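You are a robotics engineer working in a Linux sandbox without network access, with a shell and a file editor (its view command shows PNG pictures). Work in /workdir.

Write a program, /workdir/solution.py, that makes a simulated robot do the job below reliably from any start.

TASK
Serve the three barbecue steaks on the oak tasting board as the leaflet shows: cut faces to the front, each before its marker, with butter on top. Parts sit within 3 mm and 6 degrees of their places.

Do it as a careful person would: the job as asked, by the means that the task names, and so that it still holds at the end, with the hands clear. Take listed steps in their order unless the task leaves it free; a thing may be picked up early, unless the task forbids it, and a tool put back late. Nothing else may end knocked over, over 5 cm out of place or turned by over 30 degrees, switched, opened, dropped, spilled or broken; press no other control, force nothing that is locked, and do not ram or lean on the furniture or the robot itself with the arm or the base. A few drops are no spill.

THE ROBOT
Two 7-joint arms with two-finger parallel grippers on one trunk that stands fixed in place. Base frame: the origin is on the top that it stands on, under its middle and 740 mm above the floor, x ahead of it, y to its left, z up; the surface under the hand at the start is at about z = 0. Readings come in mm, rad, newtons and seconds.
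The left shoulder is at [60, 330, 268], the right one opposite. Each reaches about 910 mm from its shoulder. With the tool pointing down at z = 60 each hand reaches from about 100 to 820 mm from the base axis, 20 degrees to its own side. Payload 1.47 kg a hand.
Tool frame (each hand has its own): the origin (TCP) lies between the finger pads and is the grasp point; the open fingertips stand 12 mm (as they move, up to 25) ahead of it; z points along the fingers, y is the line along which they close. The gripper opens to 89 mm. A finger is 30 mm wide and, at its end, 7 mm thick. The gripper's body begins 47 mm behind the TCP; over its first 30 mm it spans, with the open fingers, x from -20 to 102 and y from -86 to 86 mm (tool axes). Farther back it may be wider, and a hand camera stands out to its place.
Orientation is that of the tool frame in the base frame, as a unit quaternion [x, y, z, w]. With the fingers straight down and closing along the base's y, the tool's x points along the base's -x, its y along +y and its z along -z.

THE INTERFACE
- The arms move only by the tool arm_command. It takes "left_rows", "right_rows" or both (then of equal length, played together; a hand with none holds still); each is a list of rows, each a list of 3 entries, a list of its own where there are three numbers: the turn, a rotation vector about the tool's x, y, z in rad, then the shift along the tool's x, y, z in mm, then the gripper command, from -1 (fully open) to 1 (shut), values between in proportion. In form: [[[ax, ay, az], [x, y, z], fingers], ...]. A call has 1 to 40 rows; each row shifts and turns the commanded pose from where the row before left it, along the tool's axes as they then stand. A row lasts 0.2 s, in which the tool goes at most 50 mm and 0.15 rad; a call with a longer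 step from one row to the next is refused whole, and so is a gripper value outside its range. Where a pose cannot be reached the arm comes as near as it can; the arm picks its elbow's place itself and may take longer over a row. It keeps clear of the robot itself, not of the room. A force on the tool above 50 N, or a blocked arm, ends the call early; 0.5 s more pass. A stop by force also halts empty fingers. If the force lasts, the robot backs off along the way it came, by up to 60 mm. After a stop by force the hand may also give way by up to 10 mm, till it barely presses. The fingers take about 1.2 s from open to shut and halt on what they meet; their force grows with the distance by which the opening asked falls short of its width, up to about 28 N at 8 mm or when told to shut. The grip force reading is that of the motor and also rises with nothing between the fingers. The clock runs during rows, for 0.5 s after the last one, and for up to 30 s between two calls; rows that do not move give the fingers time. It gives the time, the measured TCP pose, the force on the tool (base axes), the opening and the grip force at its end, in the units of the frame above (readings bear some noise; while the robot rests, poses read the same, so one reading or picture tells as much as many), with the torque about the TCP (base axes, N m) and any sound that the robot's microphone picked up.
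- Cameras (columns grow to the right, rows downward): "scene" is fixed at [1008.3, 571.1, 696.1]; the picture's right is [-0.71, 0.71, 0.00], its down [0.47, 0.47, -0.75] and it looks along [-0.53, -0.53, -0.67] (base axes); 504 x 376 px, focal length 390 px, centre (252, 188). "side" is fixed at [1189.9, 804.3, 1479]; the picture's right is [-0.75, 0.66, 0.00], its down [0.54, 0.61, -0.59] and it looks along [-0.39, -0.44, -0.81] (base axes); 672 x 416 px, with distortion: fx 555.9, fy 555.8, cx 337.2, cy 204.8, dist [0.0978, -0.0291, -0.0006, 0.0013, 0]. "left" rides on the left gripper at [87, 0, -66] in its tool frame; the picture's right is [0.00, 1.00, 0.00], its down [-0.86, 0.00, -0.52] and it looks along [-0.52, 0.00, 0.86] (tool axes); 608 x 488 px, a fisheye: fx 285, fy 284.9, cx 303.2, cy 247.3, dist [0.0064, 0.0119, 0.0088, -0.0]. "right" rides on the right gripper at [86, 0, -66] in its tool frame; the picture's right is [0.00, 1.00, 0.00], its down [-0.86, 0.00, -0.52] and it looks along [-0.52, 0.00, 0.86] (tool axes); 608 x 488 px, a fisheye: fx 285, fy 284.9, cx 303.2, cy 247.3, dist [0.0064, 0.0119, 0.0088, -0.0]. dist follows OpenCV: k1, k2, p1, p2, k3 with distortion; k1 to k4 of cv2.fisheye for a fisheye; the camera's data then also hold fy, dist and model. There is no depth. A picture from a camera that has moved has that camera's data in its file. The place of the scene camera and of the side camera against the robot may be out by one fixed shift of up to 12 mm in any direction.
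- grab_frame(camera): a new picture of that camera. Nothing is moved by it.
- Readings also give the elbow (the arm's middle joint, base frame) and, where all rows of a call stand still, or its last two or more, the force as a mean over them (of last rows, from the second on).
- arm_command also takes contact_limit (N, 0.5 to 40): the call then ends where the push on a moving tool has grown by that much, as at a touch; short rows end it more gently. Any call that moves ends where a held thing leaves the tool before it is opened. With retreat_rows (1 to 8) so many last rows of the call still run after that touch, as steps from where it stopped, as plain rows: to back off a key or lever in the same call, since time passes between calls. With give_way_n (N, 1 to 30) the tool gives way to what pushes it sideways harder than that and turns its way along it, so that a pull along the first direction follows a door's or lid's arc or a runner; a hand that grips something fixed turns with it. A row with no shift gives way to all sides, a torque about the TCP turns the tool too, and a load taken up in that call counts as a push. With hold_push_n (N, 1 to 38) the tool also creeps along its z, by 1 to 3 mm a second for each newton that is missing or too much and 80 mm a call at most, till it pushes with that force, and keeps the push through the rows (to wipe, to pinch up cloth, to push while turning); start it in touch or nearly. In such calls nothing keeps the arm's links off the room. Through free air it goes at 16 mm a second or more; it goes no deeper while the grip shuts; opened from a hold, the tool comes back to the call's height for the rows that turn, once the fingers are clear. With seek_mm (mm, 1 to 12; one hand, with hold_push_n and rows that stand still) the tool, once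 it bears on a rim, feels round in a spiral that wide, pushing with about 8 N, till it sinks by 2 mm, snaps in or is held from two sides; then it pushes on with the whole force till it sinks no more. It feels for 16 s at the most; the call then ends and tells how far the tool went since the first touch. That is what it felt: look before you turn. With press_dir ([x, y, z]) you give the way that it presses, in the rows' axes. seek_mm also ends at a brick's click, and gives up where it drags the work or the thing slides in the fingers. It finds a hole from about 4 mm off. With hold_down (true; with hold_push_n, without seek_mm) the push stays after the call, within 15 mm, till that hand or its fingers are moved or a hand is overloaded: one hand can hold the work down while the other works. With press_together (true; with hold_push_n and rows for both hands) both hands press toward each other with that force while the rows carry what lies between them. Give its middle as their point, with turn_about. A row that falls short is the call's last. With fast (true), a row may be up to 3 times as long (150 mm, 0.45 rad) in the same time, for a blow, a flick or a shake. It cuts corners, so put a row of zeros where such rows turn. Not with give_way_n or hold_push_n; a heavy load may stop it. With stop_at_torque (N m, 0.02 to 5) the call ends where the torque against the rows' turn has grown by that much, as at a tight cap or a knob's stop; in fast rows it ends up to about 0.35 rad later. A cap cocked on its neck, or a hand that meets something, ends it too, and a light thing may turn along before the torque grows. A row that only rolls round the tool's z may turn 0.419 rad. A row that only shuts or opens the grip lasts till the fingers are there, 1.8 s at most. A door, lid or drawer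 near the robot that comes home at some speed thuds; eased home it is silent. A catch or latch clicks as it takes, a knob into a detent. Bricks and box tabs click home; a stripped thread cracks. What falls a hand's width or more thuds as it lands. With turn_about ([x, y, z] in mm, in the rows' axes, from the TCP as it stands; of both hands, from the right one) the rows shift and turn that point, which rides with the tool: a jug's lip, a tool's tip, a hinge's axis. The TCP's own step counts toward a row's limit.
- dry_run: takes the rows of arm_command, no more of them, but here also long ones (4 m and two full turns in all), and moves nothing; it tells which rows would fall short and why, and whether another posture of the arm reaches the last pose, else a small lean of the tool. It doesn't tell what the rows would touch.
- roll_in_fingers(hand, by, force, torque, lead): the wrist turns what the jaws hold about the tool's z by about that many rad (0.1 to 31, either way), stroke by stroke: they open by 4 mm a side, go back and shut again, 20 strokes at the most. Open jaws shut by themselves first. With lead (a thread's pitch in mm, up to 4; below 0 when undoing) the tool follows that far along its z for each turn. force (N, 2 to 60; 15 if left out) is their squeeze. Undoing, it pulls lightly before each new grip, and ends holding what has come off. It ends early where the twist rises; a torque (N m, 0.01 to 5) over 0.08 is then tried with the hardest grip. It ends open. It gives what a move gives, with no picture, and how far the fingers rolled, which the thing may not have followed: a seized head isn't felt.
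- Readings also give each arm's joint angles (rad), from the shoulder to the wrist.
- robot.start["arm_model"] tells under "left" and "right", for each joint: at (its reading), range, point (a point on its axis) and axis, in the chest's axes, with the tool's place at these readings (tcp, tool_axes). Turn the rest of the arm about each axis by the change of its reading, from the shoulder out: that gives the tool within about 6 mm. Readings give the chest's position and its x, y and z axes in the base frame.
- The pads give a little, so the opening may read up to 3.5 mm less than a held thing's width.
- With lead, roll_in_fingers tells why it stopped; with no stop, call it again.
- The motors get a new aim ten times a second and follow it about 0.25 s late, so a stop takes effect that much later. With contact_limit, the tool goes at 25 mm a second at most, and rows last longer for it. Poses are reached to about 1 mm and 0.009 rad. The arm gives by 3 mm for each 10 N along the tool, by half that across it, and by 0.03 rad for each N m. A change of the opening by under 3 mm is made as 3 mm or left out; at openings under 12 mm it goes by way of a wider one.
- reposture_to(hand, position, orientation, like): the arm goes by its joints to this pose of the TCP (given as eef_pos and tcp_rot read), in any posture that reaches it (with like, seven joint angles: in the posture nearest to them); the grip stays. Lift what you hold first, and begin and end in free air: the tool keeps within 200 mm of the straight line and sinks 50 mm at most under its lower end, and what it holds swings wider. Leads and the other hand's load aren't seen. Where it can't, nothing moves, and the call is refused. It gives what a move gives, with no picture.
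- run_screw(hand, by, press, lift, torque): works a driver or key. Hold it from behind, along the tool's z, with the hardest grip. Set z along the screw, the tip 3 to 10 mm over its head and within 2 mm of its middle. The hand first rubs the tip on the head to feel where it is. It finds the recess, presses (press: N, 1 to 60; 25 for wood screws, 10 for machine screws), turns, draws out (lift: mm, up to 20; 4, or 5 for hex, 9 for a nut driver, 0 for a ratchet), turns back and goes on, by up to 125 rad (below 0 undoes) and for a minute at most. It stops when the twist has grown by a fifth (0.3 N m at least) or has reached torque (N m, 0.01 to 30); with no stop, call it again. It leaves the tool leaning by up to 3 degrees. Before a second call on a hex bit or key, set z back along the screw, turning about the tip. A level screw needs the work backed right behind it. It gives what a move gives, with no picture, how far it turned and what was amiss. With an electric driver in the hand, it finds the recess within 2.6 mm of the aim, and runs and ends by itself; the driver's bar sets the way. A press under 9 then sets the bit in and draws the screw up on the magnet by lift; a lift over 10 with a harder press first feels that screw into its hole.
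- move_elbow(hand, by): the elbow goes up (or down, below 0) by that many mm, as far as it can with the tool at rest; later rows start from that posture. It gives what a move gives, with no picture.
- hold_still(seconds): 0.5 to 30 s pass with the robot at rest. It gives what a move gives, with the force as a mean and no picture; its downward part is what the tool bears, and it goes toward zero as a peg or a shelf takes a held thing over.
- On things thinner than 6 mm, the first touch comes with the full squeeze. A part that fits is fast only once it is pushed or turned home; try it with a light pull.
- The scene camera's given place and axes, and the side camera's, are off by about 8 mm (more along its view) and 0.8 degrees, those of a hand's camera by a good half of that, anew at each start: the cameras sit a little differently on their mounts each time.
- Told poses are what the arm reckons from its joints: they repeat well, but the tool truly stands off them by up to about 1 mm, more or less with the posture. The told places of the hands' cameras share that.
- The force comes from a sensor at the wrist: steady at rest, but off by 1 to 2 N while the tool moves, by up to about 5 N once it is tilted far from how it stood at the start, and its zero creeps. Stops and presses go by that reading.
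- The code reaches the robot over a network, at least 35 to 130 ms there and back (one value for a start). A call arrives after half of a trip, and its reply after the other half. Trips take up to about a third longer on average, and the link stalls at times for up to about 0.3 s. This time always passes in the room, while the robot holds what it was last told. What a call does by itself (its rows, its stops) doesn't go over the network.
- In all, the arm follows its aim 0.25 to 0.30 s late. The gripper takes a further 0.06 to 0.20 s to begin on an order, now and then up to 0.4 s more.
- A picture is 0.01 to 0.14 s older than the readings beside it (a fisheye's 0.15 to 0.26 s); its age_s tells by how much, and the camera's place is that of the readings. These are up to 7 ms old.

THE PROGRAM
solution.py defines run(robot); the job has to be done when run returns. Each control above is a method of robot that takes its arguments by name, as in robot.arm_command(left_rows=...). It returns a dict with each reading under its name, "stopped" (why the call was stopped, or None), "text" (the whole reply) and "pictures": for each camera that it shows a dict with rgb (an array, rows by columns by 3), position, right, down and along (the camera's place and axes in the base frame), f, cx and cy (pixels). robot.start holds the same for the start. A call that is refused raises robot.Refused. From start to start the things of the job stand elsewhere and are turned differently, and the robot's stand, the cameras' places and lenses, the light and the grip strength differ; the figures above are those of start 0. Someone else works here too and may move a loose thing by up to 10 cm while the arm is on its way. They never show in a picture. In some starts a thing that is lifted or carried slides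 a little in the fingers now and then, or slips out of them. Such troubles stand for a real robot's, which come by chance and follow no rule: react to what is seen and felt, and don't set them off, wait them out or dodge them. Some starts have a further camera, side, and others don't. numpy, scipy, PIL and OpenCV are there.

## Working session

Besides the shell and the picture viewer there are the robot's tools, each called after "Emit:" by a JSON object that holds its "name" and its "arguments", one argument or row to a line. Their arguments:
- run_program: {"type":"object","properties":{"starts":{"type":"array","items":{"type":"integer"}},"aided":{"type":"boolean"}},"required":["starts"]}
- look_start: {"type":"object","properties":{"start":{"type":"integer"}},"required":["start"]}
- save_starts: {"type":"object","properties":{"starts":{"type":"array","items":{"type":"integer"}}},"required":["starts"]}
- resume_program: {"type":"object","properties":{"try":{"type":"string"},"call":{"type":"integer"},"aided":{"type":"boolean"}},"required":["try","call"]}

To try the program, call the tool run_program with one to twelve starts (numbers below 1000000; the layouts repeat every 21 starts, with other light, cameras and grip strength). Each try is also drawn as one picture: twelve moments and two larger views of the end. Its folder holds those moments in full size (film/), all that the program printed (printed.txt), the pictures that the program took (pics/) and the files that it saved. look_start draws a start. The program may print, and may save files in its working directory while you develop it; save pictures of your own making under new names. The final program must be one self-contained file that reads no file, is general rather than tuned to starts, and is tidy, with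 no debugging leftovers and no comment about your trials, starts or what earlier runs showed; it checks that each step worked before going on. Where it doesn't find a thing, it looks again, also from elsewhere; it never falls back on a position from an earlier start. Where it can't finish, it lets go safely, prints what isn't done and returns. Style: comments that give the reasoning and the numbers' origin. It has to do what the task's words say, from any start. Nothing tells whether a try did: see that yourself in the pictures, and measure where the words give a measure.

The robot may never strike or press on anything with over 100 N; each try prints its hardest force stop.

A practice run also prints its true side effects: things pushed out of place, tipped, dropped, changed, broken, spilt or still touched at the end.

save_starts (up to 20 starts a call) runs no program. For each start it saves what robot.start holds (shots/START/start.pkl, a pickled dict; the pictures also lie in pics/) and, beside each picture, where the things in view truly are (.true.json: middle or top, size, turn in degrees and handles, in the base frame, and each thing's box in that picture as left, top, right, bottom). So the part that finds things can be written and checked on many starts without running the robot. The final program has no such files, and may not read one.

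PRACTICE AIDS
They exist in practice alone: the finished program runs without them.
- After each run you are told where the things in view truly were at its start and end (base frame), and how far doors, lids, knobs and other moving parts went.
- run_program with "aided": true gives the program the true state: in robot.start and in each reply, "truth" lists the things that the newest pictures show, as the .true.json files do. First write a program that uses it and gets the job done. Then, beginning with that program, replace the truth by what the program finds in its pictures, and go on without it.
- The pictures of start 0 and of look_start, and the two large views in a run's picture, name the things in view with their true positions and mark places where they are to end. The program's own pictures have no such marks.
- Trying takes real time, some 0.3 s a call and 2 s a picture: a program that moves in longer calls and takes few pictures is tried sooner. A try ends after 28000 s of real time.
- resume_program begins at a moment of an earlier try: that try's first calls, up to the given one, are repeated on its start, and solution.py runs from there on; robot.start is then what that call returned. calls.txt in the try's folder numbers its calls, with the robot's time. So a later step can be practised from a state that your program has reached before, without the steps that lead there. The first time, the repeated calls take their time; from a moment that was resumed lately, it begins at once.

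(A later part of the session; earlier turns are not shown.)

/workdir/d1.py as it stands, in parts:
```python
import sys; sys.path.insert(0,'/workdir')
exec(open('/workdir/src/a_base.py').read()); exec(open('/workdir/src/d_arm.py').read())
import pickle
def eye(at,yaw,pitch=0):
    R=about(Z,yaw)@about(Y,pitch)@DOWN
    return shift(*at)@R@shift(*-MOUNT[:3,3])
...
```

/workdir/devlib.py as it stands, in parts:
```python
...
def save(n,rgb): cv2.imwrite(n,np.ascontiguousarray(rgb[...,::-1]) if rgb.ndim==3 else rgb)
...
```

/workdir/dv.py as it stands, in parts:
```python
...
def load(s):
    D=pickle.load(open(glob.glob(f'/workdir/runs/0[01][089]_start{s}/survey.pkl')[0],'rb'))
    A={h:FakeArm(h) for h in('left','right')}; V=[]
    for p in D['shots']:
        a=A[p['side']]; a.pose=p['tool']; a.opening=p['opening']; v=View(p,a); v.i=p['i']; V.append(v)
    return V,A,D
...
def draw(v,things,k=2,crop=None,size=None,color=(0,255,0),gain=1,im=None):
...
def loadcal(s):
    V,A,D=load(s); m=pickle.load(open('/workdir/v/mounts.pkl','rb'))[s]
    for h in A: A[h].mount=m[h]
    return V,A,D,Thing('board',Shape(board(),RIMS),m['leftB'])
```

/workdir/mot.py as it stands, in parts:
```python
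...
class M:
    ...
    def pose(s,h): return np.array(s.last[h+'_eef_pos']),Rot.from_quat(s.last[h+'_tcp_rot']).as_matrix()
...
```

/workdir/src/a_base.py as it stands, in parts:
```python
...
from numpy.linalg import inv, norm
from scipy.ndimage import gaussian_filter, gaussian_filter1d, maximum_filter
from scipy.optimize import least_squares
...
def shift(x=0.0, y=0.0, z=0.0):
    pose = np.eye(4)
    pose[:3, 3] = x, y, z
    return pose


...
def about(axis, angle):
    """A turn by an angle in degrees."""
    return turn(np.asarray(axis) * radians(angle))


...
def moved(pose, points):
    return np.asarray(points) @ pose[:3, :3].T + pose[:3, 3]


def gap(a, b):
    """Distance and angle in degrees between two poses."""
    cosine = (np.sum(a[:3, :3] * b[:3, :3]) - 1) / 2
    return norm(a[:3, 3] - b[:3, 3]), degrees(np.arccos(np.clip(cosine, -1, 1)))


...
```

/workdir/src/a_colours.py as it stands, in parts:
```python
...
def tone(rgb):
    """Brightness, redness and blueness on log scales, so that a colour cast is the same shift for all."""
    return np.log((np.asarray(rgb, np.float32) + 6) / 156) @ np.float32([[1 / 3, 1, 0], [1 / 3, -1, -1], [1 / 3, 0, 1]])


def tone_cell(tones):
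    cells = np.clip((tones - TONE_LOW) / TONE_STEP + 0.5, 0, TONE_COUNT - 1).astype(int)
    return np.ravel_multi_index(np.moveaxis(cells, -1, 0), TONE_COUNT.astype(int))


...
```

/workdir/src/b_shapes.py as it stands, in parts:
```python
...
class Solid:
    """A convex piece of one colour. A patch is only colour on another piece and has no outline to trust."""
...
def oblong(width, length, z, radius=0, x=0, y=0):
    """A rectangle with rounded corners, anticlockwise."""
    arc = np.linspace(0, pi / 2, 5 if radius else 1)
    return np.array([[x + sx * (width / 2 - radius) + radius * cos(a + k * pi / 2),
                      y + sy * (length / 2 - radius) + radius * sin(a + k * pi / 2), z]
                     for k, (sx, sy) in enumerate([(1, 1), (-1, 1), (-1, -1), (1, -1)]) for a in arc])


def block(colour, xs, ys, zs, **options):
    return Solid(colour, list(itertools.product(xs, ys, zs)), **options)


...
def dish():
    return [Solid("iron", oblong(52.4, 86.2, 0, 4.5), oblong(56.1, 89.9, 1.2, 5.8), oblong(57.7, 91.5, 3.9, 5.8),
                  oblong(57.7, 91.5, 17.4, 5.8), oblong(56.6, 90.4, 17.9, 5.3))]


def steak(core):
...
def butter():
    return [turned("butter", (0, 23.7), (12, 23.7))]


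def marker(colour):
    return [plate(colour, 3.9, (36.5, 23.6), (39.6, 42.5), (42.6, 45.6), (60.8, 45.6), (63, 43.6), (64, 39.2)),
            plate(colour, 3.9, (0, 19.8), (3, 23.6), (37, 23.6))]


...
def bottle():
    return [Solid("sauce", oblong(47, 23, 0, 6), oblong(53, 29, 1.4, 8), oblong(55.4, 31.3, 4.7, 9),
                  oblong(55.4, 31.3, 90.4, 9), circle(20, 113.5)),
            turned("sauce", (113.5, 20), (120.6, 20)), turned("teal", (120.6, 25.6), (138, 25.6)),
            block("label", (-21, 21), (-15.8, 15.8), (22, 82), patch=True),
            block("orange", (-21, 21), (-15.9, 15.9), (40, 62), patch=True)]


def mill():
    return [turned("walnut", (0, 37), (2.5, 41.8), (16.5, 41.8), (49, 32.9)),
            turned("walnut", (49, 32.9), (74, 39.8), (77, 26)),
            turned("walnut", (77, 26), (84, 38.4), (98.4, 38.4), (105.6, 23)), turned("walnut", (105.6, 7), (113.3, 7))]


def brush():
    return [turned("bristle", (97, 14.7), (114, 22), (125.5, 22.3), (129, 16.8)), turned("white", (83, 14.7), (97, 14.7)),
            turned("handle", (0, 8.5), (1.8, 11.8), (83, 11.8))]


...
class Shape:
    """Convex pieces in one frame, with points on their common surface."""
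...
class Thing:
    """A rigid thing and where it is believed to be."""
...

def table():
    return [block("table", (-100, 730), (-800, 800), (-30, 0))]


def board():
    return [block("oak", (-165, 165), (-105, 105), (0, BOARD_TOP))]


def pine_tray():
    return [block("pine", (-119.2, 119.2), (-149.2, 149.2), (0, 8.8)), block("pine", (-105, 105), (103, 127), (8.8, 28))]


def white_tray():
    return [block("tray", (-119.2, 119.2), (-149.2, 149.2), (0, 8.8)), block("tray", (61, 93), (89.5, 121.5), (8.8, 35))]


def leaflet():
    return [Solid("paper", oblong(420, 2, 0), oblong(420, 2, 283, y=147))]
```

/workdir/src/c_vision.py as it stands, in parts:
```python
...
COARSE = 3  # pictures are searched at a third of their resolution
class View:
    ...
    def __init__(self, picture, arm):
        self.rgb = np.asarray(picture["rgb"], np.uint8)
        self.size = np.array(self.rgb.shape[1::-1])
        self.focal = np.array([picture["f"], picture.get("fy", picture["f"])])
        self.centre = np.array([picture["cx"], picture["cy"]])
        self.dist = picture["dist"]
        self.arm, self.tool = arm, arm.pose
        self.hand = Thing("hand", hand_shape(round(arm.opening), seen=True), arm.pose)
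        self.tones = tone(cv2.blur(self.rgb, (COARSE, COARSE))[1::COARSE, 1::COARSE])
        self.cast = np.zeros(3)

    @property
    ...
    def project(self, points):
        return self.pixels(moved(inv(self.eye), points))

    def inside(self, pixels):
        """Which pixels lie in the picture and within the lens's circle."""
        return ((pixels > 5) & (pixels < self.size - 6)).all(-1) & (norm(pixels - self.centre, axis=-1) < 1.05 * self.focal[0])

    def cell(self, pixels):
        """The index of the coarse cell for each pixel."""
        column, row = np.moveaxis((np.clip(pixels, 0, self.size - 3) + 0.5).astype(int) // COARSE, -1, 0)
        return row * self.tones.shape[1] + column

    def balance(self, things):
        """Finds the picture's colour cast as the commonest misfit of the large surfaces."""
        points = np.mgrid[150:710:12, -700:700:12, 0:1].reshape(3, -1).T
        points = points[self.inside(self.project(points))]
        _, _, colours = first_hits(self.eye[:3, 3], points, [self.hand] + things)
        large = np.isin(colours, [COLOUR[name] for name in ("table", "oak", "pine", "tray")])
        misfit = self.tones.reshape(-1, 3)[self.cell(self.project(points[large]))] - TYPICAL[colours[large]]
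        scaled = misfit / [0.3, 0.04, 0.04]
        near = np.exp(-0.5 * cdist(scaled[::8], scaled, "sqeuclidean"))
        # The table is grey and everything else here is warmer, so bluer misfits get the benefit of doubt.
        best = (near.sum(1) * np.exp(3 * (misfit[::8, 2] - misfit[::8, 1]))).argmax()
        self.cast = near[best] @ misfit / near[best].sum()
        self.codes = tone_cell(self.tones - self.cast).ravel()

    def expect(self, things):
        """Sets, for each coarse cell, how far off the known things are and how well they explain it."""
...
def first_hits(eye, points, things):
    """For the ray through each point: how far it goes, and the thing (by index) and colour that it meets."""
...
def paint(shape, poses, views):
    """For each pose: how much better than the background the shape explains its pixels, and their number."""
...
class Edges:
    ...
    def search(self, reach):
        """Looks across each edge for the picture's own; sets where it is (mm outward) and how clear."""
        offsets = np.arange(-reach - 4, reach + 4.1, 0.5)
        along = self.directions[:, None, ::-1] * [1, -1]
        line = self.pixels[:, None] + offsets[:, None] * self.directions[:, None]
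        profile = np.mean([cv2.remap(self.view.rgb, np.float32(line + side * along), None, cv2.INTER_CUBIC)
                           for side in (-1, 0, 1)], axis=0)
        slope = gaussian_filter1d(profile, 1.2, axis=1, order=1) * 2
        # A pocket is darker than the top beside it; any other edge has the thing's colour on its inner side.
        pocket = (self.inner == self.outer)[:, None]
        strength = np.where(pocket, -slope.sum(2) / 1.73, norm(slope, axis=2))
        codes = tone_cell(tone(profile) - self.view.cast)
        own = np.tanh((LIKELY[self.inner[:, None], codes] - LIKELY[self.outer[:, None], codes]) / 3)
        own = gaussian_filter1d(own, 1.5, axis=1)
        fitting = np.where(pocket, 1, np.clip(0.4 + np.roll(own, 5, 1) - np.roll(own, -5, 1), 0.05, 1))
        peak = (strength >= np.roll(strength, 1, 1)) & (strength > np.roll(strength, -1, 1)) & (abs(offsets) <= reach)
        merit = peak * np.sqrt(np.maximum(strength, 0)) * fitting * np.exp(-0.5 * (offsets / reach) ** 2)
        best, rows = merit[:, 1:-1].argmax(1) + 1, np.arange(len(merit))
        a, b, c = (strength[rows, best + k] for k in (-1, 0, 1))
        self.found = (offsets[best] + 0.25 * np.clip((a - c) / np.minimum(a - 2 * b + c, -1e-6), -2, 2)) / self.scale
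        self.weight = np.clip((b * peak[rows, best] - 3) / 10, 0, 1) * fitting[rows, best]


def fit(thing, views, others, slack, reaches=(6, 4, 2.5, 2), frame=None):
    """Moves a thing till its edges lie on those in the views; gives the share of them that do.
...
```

```bash
cd /workdir && cat > src/e_search.py <<'E'


# ---------------------------------------------------------------- finding things

class Kind:
    """What is known of a sort of thing: its shape, the ways it may lie and the turns that leave it the same."""

    def __init__(self, name, solids, attitudes=(), fold=1, count=1, rims=()):
        self.name, self.shape, self.fold, self.count = name, Shape(solids, rims), fold, count
        self.attitudes = np.array([np.eye(4)] + [about(axis, angle) for axis, angle in attitudes])


ROUND = 0  # as a fold: the same at every turn about its axis
ANY_WAY = [(X, 90), (X, -90), (Y, 90), (Y, -90), (X, 180)]
ROLLED = [(X, 90), (X, 180)]
BOARD = Kind("board", board(), rims=RIMS)
FURNISHINGS = [Kind("pine tray", pine_tray()), Kind("white tray", white_tray()), Kind("leaflet", leaflet())]
DISH = Kind("dish", dish(), [], 2, 3)
STEAKS = [Kind(f"{name} steak", steak(name), ANY_WAY[2:]) for name in ("rare", "medium", "well")]
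BUTTER = Kind("butter", butter(), [(X, 35), (X, 90)], ROUND, 3)
MARKERS = [Kind(f"{name} marker", marker(colour), [(X, 90)], 2)
           for name, colour in (("rare", "red"), ("medium", "pink"), ("well", "brown"))]
DIPS = [Kind(f"{name} dip", dip(cup, filling), [(X, 20)] + ROLLED, ROUND) for name, cup, filling in
        (("barbecue", "green", "barbecue"), ("chili", "white", "chili"), ("horseradish", "orange", "cream"))]
BOTTLE = Kind("bottle", bottle(), [(X, 90), (Y, 90)], 2)
MILL = Kind("mill", mill(), [(X, 91)], ROUND)
BRUSH = Kind("brush", brush(), [(X, 87.5)], ROUND)
PARTS = [DISH, *STEAKS, BUTTER, *MARKERS, *DIPS, BOTTLE, MILL, BRUSH]
TABLE = Thing("table", Shape(table()), np.eye(4))
RANDOM = np.random.default_rng(0)


def ground(places, things):
    """The height of the topmost known surface at each place."""
    sky = np.array([500, 0, 1e6])
    points = np.c_[places[:, :2], np.zeros(len(places))]
    return np.maximum(norm(points - sky, axis=1) - first_hits(sky, points, things)[0], 0)


def best_views(views, place, count):
    """The nearest views that show a place clear of the fingers."""
    def shows(view):
        pixel = view.project(place)
        return view.inside(pixel) and first_hits(view.eye[:3, 3], place[None], [view.hand])[1][0] < 0

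    return sorted(filter(shows, views), key=lambda view: norm(view.eye[:3, 3] - place))[:count]


def seeds(kind, views, known, region):
    """Places at which the views agree on a patch of the kind's colours, the clearest first."""
    shape, (low, high) = kind.shape, region
    step = 4 if shape.radius < 100 else 12
    grid = np.mgrid[low[0]:high[0]:step, low[1]:high[1]:step].transpose(1, 2, 0)
    places = grid.reshape(-1, 2)
    floor, colours, found = ground(places, known), np.unique(shape.colours), []
    size = np.sort(shape.high - shape.low)[1] / step
    for height in {min(8, shape.high[2]), 0.8 * shape.high[2]}:
        total, count = np.zeros((2, len(places)))
        for view in views:
            points = np.c_[places, floor + height]
            cells = view.cell(view.project(points))
            seen = norm(points - view.eye[:3, 3], axis=1) < np.minimum(view.depth[cells] + 8, 600)
            total += seen * np.clip(LIKELY[colours[:, None], view.codes[cells]].max(0) - view.background[cells], -3, 3)
            count += seen
        odds = ((total - 2) / (count + 1)).reshape(grid.shape[:2])
        patch = gaussian_filter(odds, size / 6)
        patch -= 0.5 * np.maximum(gaussian_filter(odds, size), 0)  # wide areas of the colour are something else
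        peaks = np.flatnonzero((patch == maximum_filter(patch, ceil(size))) & (patch > -0.5))
        found += [(patch.flat[i], np.r_[places[i], floor[i] + height]) for i in peaks]
    chosen = []
    for _, place in sorted(found, key=lambda item: -item[0]):
        if all(norm(place[:2] - other[:2]) > size * step / 2 for other in chosen):
            chosen.append(place)
    return chosen


def turns(vectors):
    poses = np.tile(np.eye(4), (len(vectors), 1, 1))
    poses[:, :3, :3] = Rotation.from_rotvec(vectors).as_matrix()
    return poses


def settle(kind, attitude, seed, views, known):
    """The pose near a seed that best explains the colours: random tries, drawn ever closer round the best."""
    shape, count = kind.shape, 150
    corners = moved(attitude, shape.corners - shape.middle)
    spread = np.ptp(corners[:, :2], axis=0).max() / 4
    poses = turns(RANDOM.uniform(-pi, pi, (count, 1)) * Z) @ attitude
    poses[:, :2, 3] = seed[:2] + RANDOM.normal(0, spread * 0.7, (count, 2))
    # Markers and the brush stand in their holders, not on them.
    poses[:, 2, 3] = np.clip(ground(poses[:, :3, 3], known), 0, max(seed[2] - 25, 10)) - corners[:, 2].min()
    loose = kind in PARTS
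    for scale in (1, 0.6, 0.35, 0.2, 0):
        merit = paint(shape, poses @ shift(*-shape.middle), views)[0]
        best = np.argsort(-merit)[:8]
        if not scale:
            return poses[best[0]] @ shift(*-shape.middle), merit[best[0]]
        poses = np.tile(poses[best], (12, 1, 1))
        jitter = RANDOM.normal(0, scale, (len(poses), 6)) * (np.arange(len(poses)) >= 8)[:, None]
        poses[:, :3, :3] = turns(jitter[:, 3:] * [0.05 * loose, 0.05 * loose, 0.3])[:, :3, :3] @ poses[:, :3, :3]
        poses[:, :3, 3] += jitter[:, :3] * [spread / 2, spread / 2, 4 * loose]
E
cat > t9.py <<'E'
exec(open('/workdir/dv.py').read())
PO=pickle.load(open('v/poses.pkl','rb'))
REG=((200,-640),(725,640))
for s in map(int,sys.argv[1:]):
    V,A,D,B=loadcal(s); P=dict(PO[s]['things']); known=[TABLE]
    for v in V: v.balance(known); v.expect(known)
    for kind,true in zip([BOARD]+FURNISHINGS,[B.pose,P['pine'],P['white'],shift(278,0)@about(Z,90)]):
        t0=time.time(); S=seeds(kind,V,known,REG)[:3]; out=[]
        for sd in S:
            W=best_views(V,sd,6); pose,m=settle(kind,kind.attitudes[0],sd,W,known)
            for flip in(0,180):
                t=Thing(kind.name,kind.shape,pose@shift(*kind.shape.middle)@about(Z,flip)@shift(*-kind.shape.middle)); g0=gap(t.pose,true)
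                q=fit(t,W,known,(30,30,.3,.1,.1,8),(24,16,10,6,4,2)); m,a=paint(kind.shape,t.pose[None],W)
                out.append((q,m[0]/a[0],*g0,*gap(t.pose,true),t))
        out.sort(key=lambda o:-o[0]); print(s,kind.name,round(time.time()-t0,1),[np.round(o[:-1],2).tolist() for o in out[:3]])
        known.append(out[0][-1])
        for v in V: v.expect(known)
E
python t9.py 0 1 5 9 14 20
```

```text
0 board 1.3 [[0.78, 2.52, 3.51, 3.59, 0.28, 0.33], [0.29, 2.6, 3.51, 176.41, 2.92, 179.67], [0.16, 0.46, 196.2, 0.22, 207.81, 0.26]]
0 pine tray 0.5 [[0.66, 1.42, 7.09, 170.34, 3.43, 179.73], [0.66, 1.4, 7.09, 9.71, 3.43, 0.9]]
0 white tray 1.3 [[0.68, 0.6, 7.95, 178.08, 2.96, 179.96], [0.68, 0.57, 7.95, 2.21, 2.95, 1.13], [0.61, 0.5, 9.35, 176.74, 2.98, 179.93]]
0 leaflet 0.5 [[0.49, 0.8, 83.17, 2.91, 17.25, 4.7], [0.17, 1.8, 221.6, 177.09, 216.98, 176.35], [0.11, 1.3, 792.4, 83.09, 777.13, 90.48]]
1 board 2.0 [[0.84, 2.42, 11.66, 0.14, 0.31, 0.16], [0.31, 2.57, 11.66, 179.86, 3.14, 179.82], [0.12, -0.02, 363.97, 159.62, 343.92, 165.44]]
1 pine tray 0.8 [[0.65, 1.45, 4.61, 176.11, 2.78, 179.88], [0.64, 1.34, 4.61, 4.04, 2.78, 0.91], [0.53, 1.29, 5.52, 3.63, 2.65, 0.83]]
1 white tray 1.2 [[0.66, 0.33, 4.4, 1.58, 2.51, 0.78], [0.66, 0.37, 4.4, 178.7, 2.52, 179.99], [0.62, 0.49, 2.18, 179.32, 2.1, 179.94]]
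1 leaflet 0.4 [[0.6, 1.1, 25.15, 3.01, 19.76, 3.24], [0.38, 0.3, 761.88, 91.74, 725.91, 90.25], [0.11, 0.38, 200.72, 136.1, 211.85, 135.07]]
5 board 2.1 [[0.79, 2.46, 2.05, 1.98, 0.65, 0.46], [0.29, 2.57, 2.05, 178.02, 3.48, 179.62], [0.15, 1.14, 132.22, 4.89, 136.66, 1.63]]
5 pine tray 1.0 [[0.52, 1.3, 2.21, 0.96, 1.95, 0.2], [0.51, 1.38, 2.21, 179.67, 1.93, 179.94], [0.44, 1.43, 1156.79, 2.06, 1161.24, 1.05]]
5 white tray 1.1 [[0.34, -0.16, 42.16, 88.75, 45.91, 89.97], [0.32, -0.12, 42.16, 91.26, 45.95, 90.05], [0.24, -0.46, 69.47, 13.13, 92.27, 0.96]]
5 leaflet 0.5 [[0.16, 0.72, 141.98, 12.92, 120.56, 16.21], [0.15, 1.37, 192.11, 167.08, 192.24, 162.26], [0.13, 0.41, 226.54, 21.3, 227.16, 25.01]]
9 board 1.7 [[0.76, 2.49, 2.88, 3.33, 0.82, 0.08], [0.29, 2.54, 2.88, 176.68, 3.02, 179.84], [0.16, -1.78, 607.51, 28.14, 620.98, 33.51]]
9 pine tray 0.4 [[0.72, 1.48, 2.91, 2.43, 3.39, 1.19], [0.71, 1.37, 2.91, 177.89, 3.4, 179.64]]
9 white tray 1.0 [[0.47, -0.11, 12.95, 176.4, 1.98, 179.82], [0.46, -0.14, 12.95, 3.76, 1.94, 0.86], [0.35, 0.71, 520.3, 169.25, 534.28, 179.9]]
9 leaflet 0.6 [[0.55, 0.73, 3.45, 6.82, 14.56, 0.4], [0.13, 0.65, 155.27, 176.84, 136.52, 178.07], [0.12, 2.24, 812.84, 97.34, 770.7, 90.29]]
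14 board 2.1 [[0.8, 2.35, 7.58, 3.23, 0.34, 0.21], [0.3, 2.44, 7.58, 176.77, 2.95, 179.74], [0.27, 2.17, 27.59, 1.03, 28.8, 0.22]]
14 pine tray 1.1 [[0.46, 2.2, 422.97, 92.21, 407.39, 90.42], [0.46, 2.13, 422.97, 87.8, 407.66, 89.59], [0.32, 1.47, 176.95, 3.91, 176.98, 1.01]]
14 white tray 0.9 [[0.34, 0.49, 600.45, 179.51, 591.81, 177.32], [0.34, 0.47, 600.45, 0.74, 591.86, 2.77], [0.11, -0.0, 206.18, 6.42, 187.53, 0.57]]
14 leaflet 0.5 [[0.5, 0.68, 79.39, 13.34, 34.11, 3.21], [0.1, 0.97, 128.97, 166.66, 130.98, 165.69], [0.08, -1.71, 722.81, 178.72, 766.33, 175.47]]
20 board 2.1 [[0.83, 2.4, 6.92, 2.82, 0.34, 0.11], [0.82, 2.51, 1.11, 1.75, 0.27, 0.13], [0.3, 2.58, 1.11, 178.25, 3.16, 179.86]]
20 pine tray 0.9 [[0.59, 1.6, 2.97, 4.38, 2.7, 1.14], [0.59, 1.53, 2.97, 175.8, 2.71, 179.83], [0.53, 1.48, 4.06, 1.25, 2.31, 0.88]]
20 white tray 1.1 [[0.71, 0.58, 4.16, 177.53, 2.92, 179.85], [0.71, 0.5, 4.16, 2.71, 2.92, 1.12], [0.59, 0.65, 7.43, 2.44, 2.47, 0.87]]
20 leaflet 0.5 [[0.57, 0.86, 62.11, 12.33, 8.88, 4.07], [0.14, 0.48, 298.78, 31.7, 357.4, 4.01], [0.11, 1.23, 437.74, 148.3, 433.96, 166.03]]
```

```bash
cd /workdir && cat > t10.py <<'E'
exec(open('/workdir/dv.py').read())
ims=[]
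for s in (0,5,9,14,16,19):
    V,A,D,B=loadcal(s); known=[TABLE]
    G=np.mgrid[150:800:2.5,-850:850:2.5,9:10].transpose(1,2,3,0)[:,:,0]; st=[]
    for v in V:
        v.balance(known); v.expect(known); px=v.project(G); c=v.cell(px); d=norm(G-v.eye[:3,3],axis=2)
        ok=(d<v.depth[c]+8)&(d<650); t=v.tones.reshape(-1,3)[c]-v.cast; t[~ok]=np.nan; st.append(t)
    import warnings; warnings.simplefilter('ignore')
    t=np.nan_to_num(np.nanmedian(st,0),nan=-3); Mi=np.linalg.inv(np.float32([[1 / 3, 1, 0], [1 / 3, -1, -1], [1 / 3, 0, 1]]))
    im=np.clip(np.exp(t@Mi)*156-6,0,255).astype(np.uint8); cv2.putText(im,str(s),(5,20),0,.7,(255,0,0),2); ims.append(im)
save('v/c3_plan.png',grid(ims,2))
E
python t10.py
```

```text
(no output)
```

View /workdir/v/c3_plan.png

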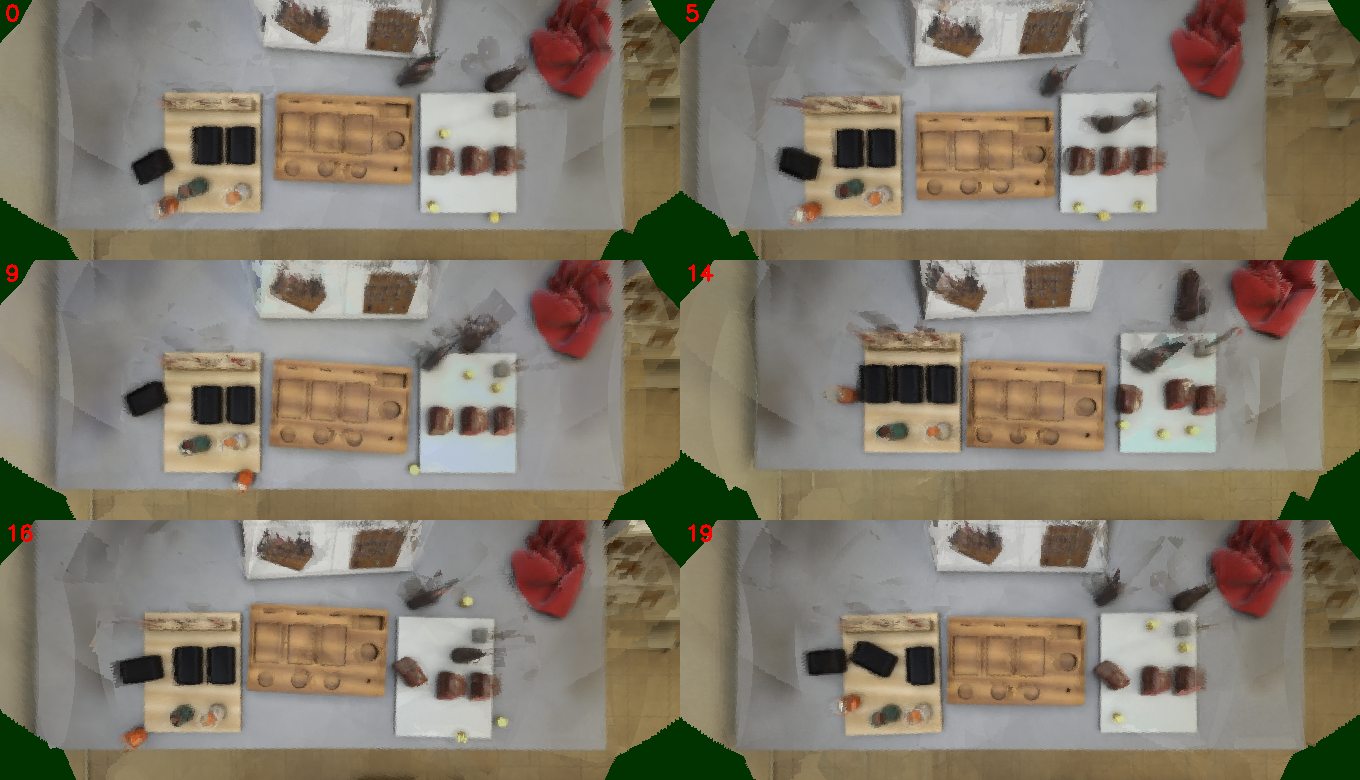

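```bash
cd /workdir && python - <<'E'
s=open('/workdir/src/c_vision.py').read()
s=s.replace('''        self.tones = tone(cv2.blur(self.rgb, (COARSE, COARSE))[1::COARSE, 1::COARSE])
        self.cast = np.zeros(3)
''','''        self.coarse = cv2.blur(self.rgb, (COARSE, COARSE))[1::COARSE, 1::COARSE]
''')
s=s.replace("self.tones.shape[1]","self.coarse.shape[1]")
s=s.replace("misfit = self.tones.reshape(-1, 3)[self.cell(self.project(points[large]))] - TYPICAL[colours[large]]","misfit = tone(self.coarse.reshape(-1, 3)[self.cell(self.project(points[large]))]) - TYPICAL[colours[large]]")
s=s.replace('''        self.codes = tone_cell(self.tones - self.cast).ravel()
''','''        self.codes = self.encode(self.coarse).ravel()

    def encode(self, rgb):
        """Cells of balanced tone. Red is the first channel to overflow, which must not turn white into cyan."""
        tones = tone(rgb) - self.cast
        full = rgb[..., 0] > 248
        tones[full] = np.clip(tones[full], [-9, 0, -9], [9, 9, 0])
        return tone_cell(tones)
''')
s=s.replace("codes = tone_cell(tone(profile) - self.view.cast)","codes = self.view.encode(profile)")
open('/workdir/src/c_vision.py','w').write(s)
s=open('/workdir/src/b_shapes.py').read()
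s=s.replace('block("pine", (-105, 105), (103, 127)','block("handle", (-105, 105), (103, 127)').replace('block("tray", (61, 93)','block("table", (61, 93)')
s=s.replace('''def table():
    return [block("table", (-100, 730), (-800, 800), (-30, 0))]
''','''def table(outline):
    return Thing("table", Shape([Solid("table", outline, outline - 30 * Z)]), np.eye(4))
''')
open('/workdir/src/b_shapes.py','w').write(s)
s=open('/workdir/src/e_search.py').read()
s=s.replace('TABLE = Thing("table", Shape(table()), np.eye(4))\n','')
a=s.index('def seeds'); b=s.index('def turns')
s=s[:a]+'''def plan(views, points, colours):
    """How far the views agree that each point shows one of these colours, as log odds against the background."""
    total, count = np.zeros((2, len(points)))
    for view in views:
        cells = view.cell(view.project(points))
        seen = norm(points - view.eye[:3, 3], axis=1) < np.minimum(view.depth[cells] + 8, 650)
        total += seen * np.clip(LIKELY[colours[:, None], view.codes[cells]].max(0) - view.background[cells], -3, 3)
        count += seen
    return (total - 2) / (count + 1)


def find_table(views):
    """The table's top, as the convex outline of the largest grey area at its height."""
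    grid = np.mgrid[0:900:6, -900:900:6, 0:1][..., 0].transpose(1, 2, 0)
    for view in views:
        view.expect([])
    grey = plan(views, grid.reshape(-1, 3), np.array([COLOUR["table"]])).reshape(grid.shape[:2]) > 0.5
    areas, _ = label(binary_opening(grey, np.ones((3, 3))))
    top = grid[areas == np.bincount(areas[areas > 0]).argmax()]
    outline = cv2.approxPolyDP(cv2.convexHull(np.float32(top[:, :2])), 8, True)[:, 0]
    return table(np.c_[outline, np.zeros(len(outline))])


def seeds(kind, views, known, region):
    """Places at which the views agree on a patch of the kind's colours, the clearest first."""
    shape, (low, high) = kind.shape, region
    step = 4 if shape.radius < 100 else 12
    grid = np.mgrid[low[0]:high[0]:step, low[1]:high[1]:step].transpose(1, 2, 0)
    places = grid.reshape(-1, 2)
    floor, found = ground(places, known), []
    size = np.sort(shape.high - shape.low)[1] / step
    for height in {min(8, shape.high[2]), 0.8 * shape.high[2]}:
        points = np.c_[places, np.maximum(floor, 0) + height]
        odds = np.where(floor > -1, plan(views, points, np.unique(shape.colours)), -2).reshape(grid.shape[:2])
        patch = gaussian_filter(odds, size / 6)
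        patch -= 0.5 * np.maximum(gaussian_filter(odds, size), 0)  # wide areas of the colour are something else
        peaks = np.flatnonzero((patch == maximum_filter(patch, ceil(size))) & (patch > -0.7))
        found += [(patch.flat[i], points[i]) for i in peaks]
    chosen = []
    for _, place in sorted(found, key=lambda item: -item[0]):
        if all(norm(place[:2] - other[:2]) > size * step / 2 for other in chosen):
            chosen.append(place)
    return chosen


'''+s[b:]
s=s.replace("return np.maximum(norm(points - sky, axis=1) - first_hits(sky, points, things)[0], 0)","return norm(points - sky, axis=1) - first_hits(sky, points, things)[0]")
open('/workdir/src/e_search.py','w').write(s)
s=open('/workdir/src/a_base.py').read()
s=s.replace("import gaussian_filter, gaussian_filter1d, maximum_filter","import binary_opening, gaussian_filter, gaussian_filter1d, label, maximum_filter")
open('/workdir/src/a_base.py','w').write(s)
E
cat > t9.py <<'E'
exec(open('/workdir/dv.py').read())
PO=pickle.load(open('v/poses.pkl','rb'))
REG=((200,-640),(760,640)); ims=[]
for s in map(int,sys.argv[1:]):
    V,A,D,B=loadcal(s); P=dict(PO[s]['things']); known=[table(oblong(1400,1400,0))]
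    for v in V: v.balance(known)
    known=[find_table(V)]; print(known[0].shape.high,known[0].shape.low,len(known[0].shape.corners))
    for v in V: v.expect(known)
    for kind,true in zip([BOARD]+FURNISHINGS,[B.pose,P['pine'],P['white'],shift(278,0)@about(Z,90)]):
        t0=time.time(); S=seeds(kind,V,known,REG)[:3]; out=[]
        for sd in S:
            W=best_views(V,sd,6); pose,m=settle(kind,kind.attitudes[0],sd,W,known)
            for flip in(0,90,180,270):
                t=Thing(kind.name,kind.shape,pose@shift(*kind.shape.middle)@about(Z,flip)@shift(*-kind.shape.middle)); g0=gap(t.pose,true)
                q=fit(t,W,known,(30,30,.3,.1,.1,8),(24,16,10,6,4,2)); m,a=paint(kind.shape,t.pose[None],W)
                out.append((q,m[0]/a[0],*gap(t.pose,true),t))
        out.sort(key=lambda o:-o[0]); print(s,kind.name,round(time.time()-t0,1),[np.round(o[:-1],2).tolist() for o in out[:3]])
        known.append(out[0][-1])
        for v in V: v.expect(known)
    ims+=[draw(V[i],known,1) for i in(1,3,11)]
save('v/c3_t9.png',grid(ims[:9],3))
E
python t9.py 0 5 14 9
```

```text
[720. 714.   0.] [   0. -768.  -30.] 18
0 board 4.2 [[0.78, 2.51, 0.28, 0.33], [0.29, 2.59, 2.92, 179.67], [0.13, 0.68, 213.16, 177.36]]
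0 pine tray 1.4 [[0.55, 1.34, 3.44, 0.91], [0.53, 1.38, 3.43, 179.73], [0.14, -1.1, 681.15, 178.11]]
0 white tray 2.1 [[0.62, 0.57, 2.93, 1.11], [0.61, 0.56, 2.96, 179.97], [0.56, 0.49, 2.89, 1.04]]
0 leaflet 0.7 [[0.16, 1.14, 298.05, 177.08], [0.12, -0.13, 69.08, 56.25], [0.12, 0.38, 157.4, 30.96]]
[726. 618.   0.] [   0. -834.  -30.] 18
5 board 4.1 [[0.79, 2.45, 0.65, 0.46], [0.32, 1.59, 80.71, 0.51], [0.29, 2.55, 3.49, 179.61]]
5 pine tray 1.4 [[0.43, 1.26, 1.92, 0.2], [0.41, 1.33, 1.95, 179.93], [0.13, -1.3, 699.34, 25.61]]
5 white tray 1.9 [[0.48, 0.01, 1.75, 0.5], [0.43, 0.02, 1.87, 179.92], [0.39, 0.62, 491.64, 93.62]]
5 leaflet 1.0 [[0.56, 1.0, 59.34, 3.38], [0.22, 1.49, 126.19, 171.48], [0.17, 0.39, 137.79, 90.12]]
[678. 762.   0.] [   0. -666.  -30.] 16
14 board 3.6 [[0.8, 2.35, 0.34, 0.21], [0.4, 1.77, 79.63, 0.2], [0.3, 2.44, 2.95, 179.75]]
14 pine tray 2.2 [[0.57, 0.96, 3.13, 0.94], [0.46, 0.93, 3.08, 179.84], [0.24, 1.55, 176.41, 179.89]]
14 white tray 1.8 [[0.33, 0.7, 591.49, 2.49], [0.32, 0.37, 579.52, 92.74], [0.31, 0.67, 591.66, 177.51]]
14 leaflet 1.1 [[0.49, 0.89, 34.09, 3.21], [0.14, 0.35, 297.31, 42.46], [0.12, 0.53, 211.2, 147.93]]
[726. 714.   0.] [   0. -828.  -30.] 22
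9 board 3.4 [[0.76, 2.47, 0.82, 0.08], [0.29, 2.54, 3.02, 179.84], [0.12, -2.01, 621.5, 175.82]]
9 pine tray 1.4 [[0.6, 1.46, 3.4, 1.2], [0.56, 1.3, 3.4, 179.64], [0.24, 0.66, 32.57, 89.84]]
9 white tray 2.1 [[0.49, 0.33, 1.85, 0.81], [0.48, 0.33, 2.0, 179.8], [0.38, -0.16, 43.99, 89.84]]
9 leaflet 0.9 [[0.62, 1.13, 14.61, 0.4], [0.11, 2.38, 769.98, 89.85], [0.11, 0.59, 109.63, 87.47]]
```

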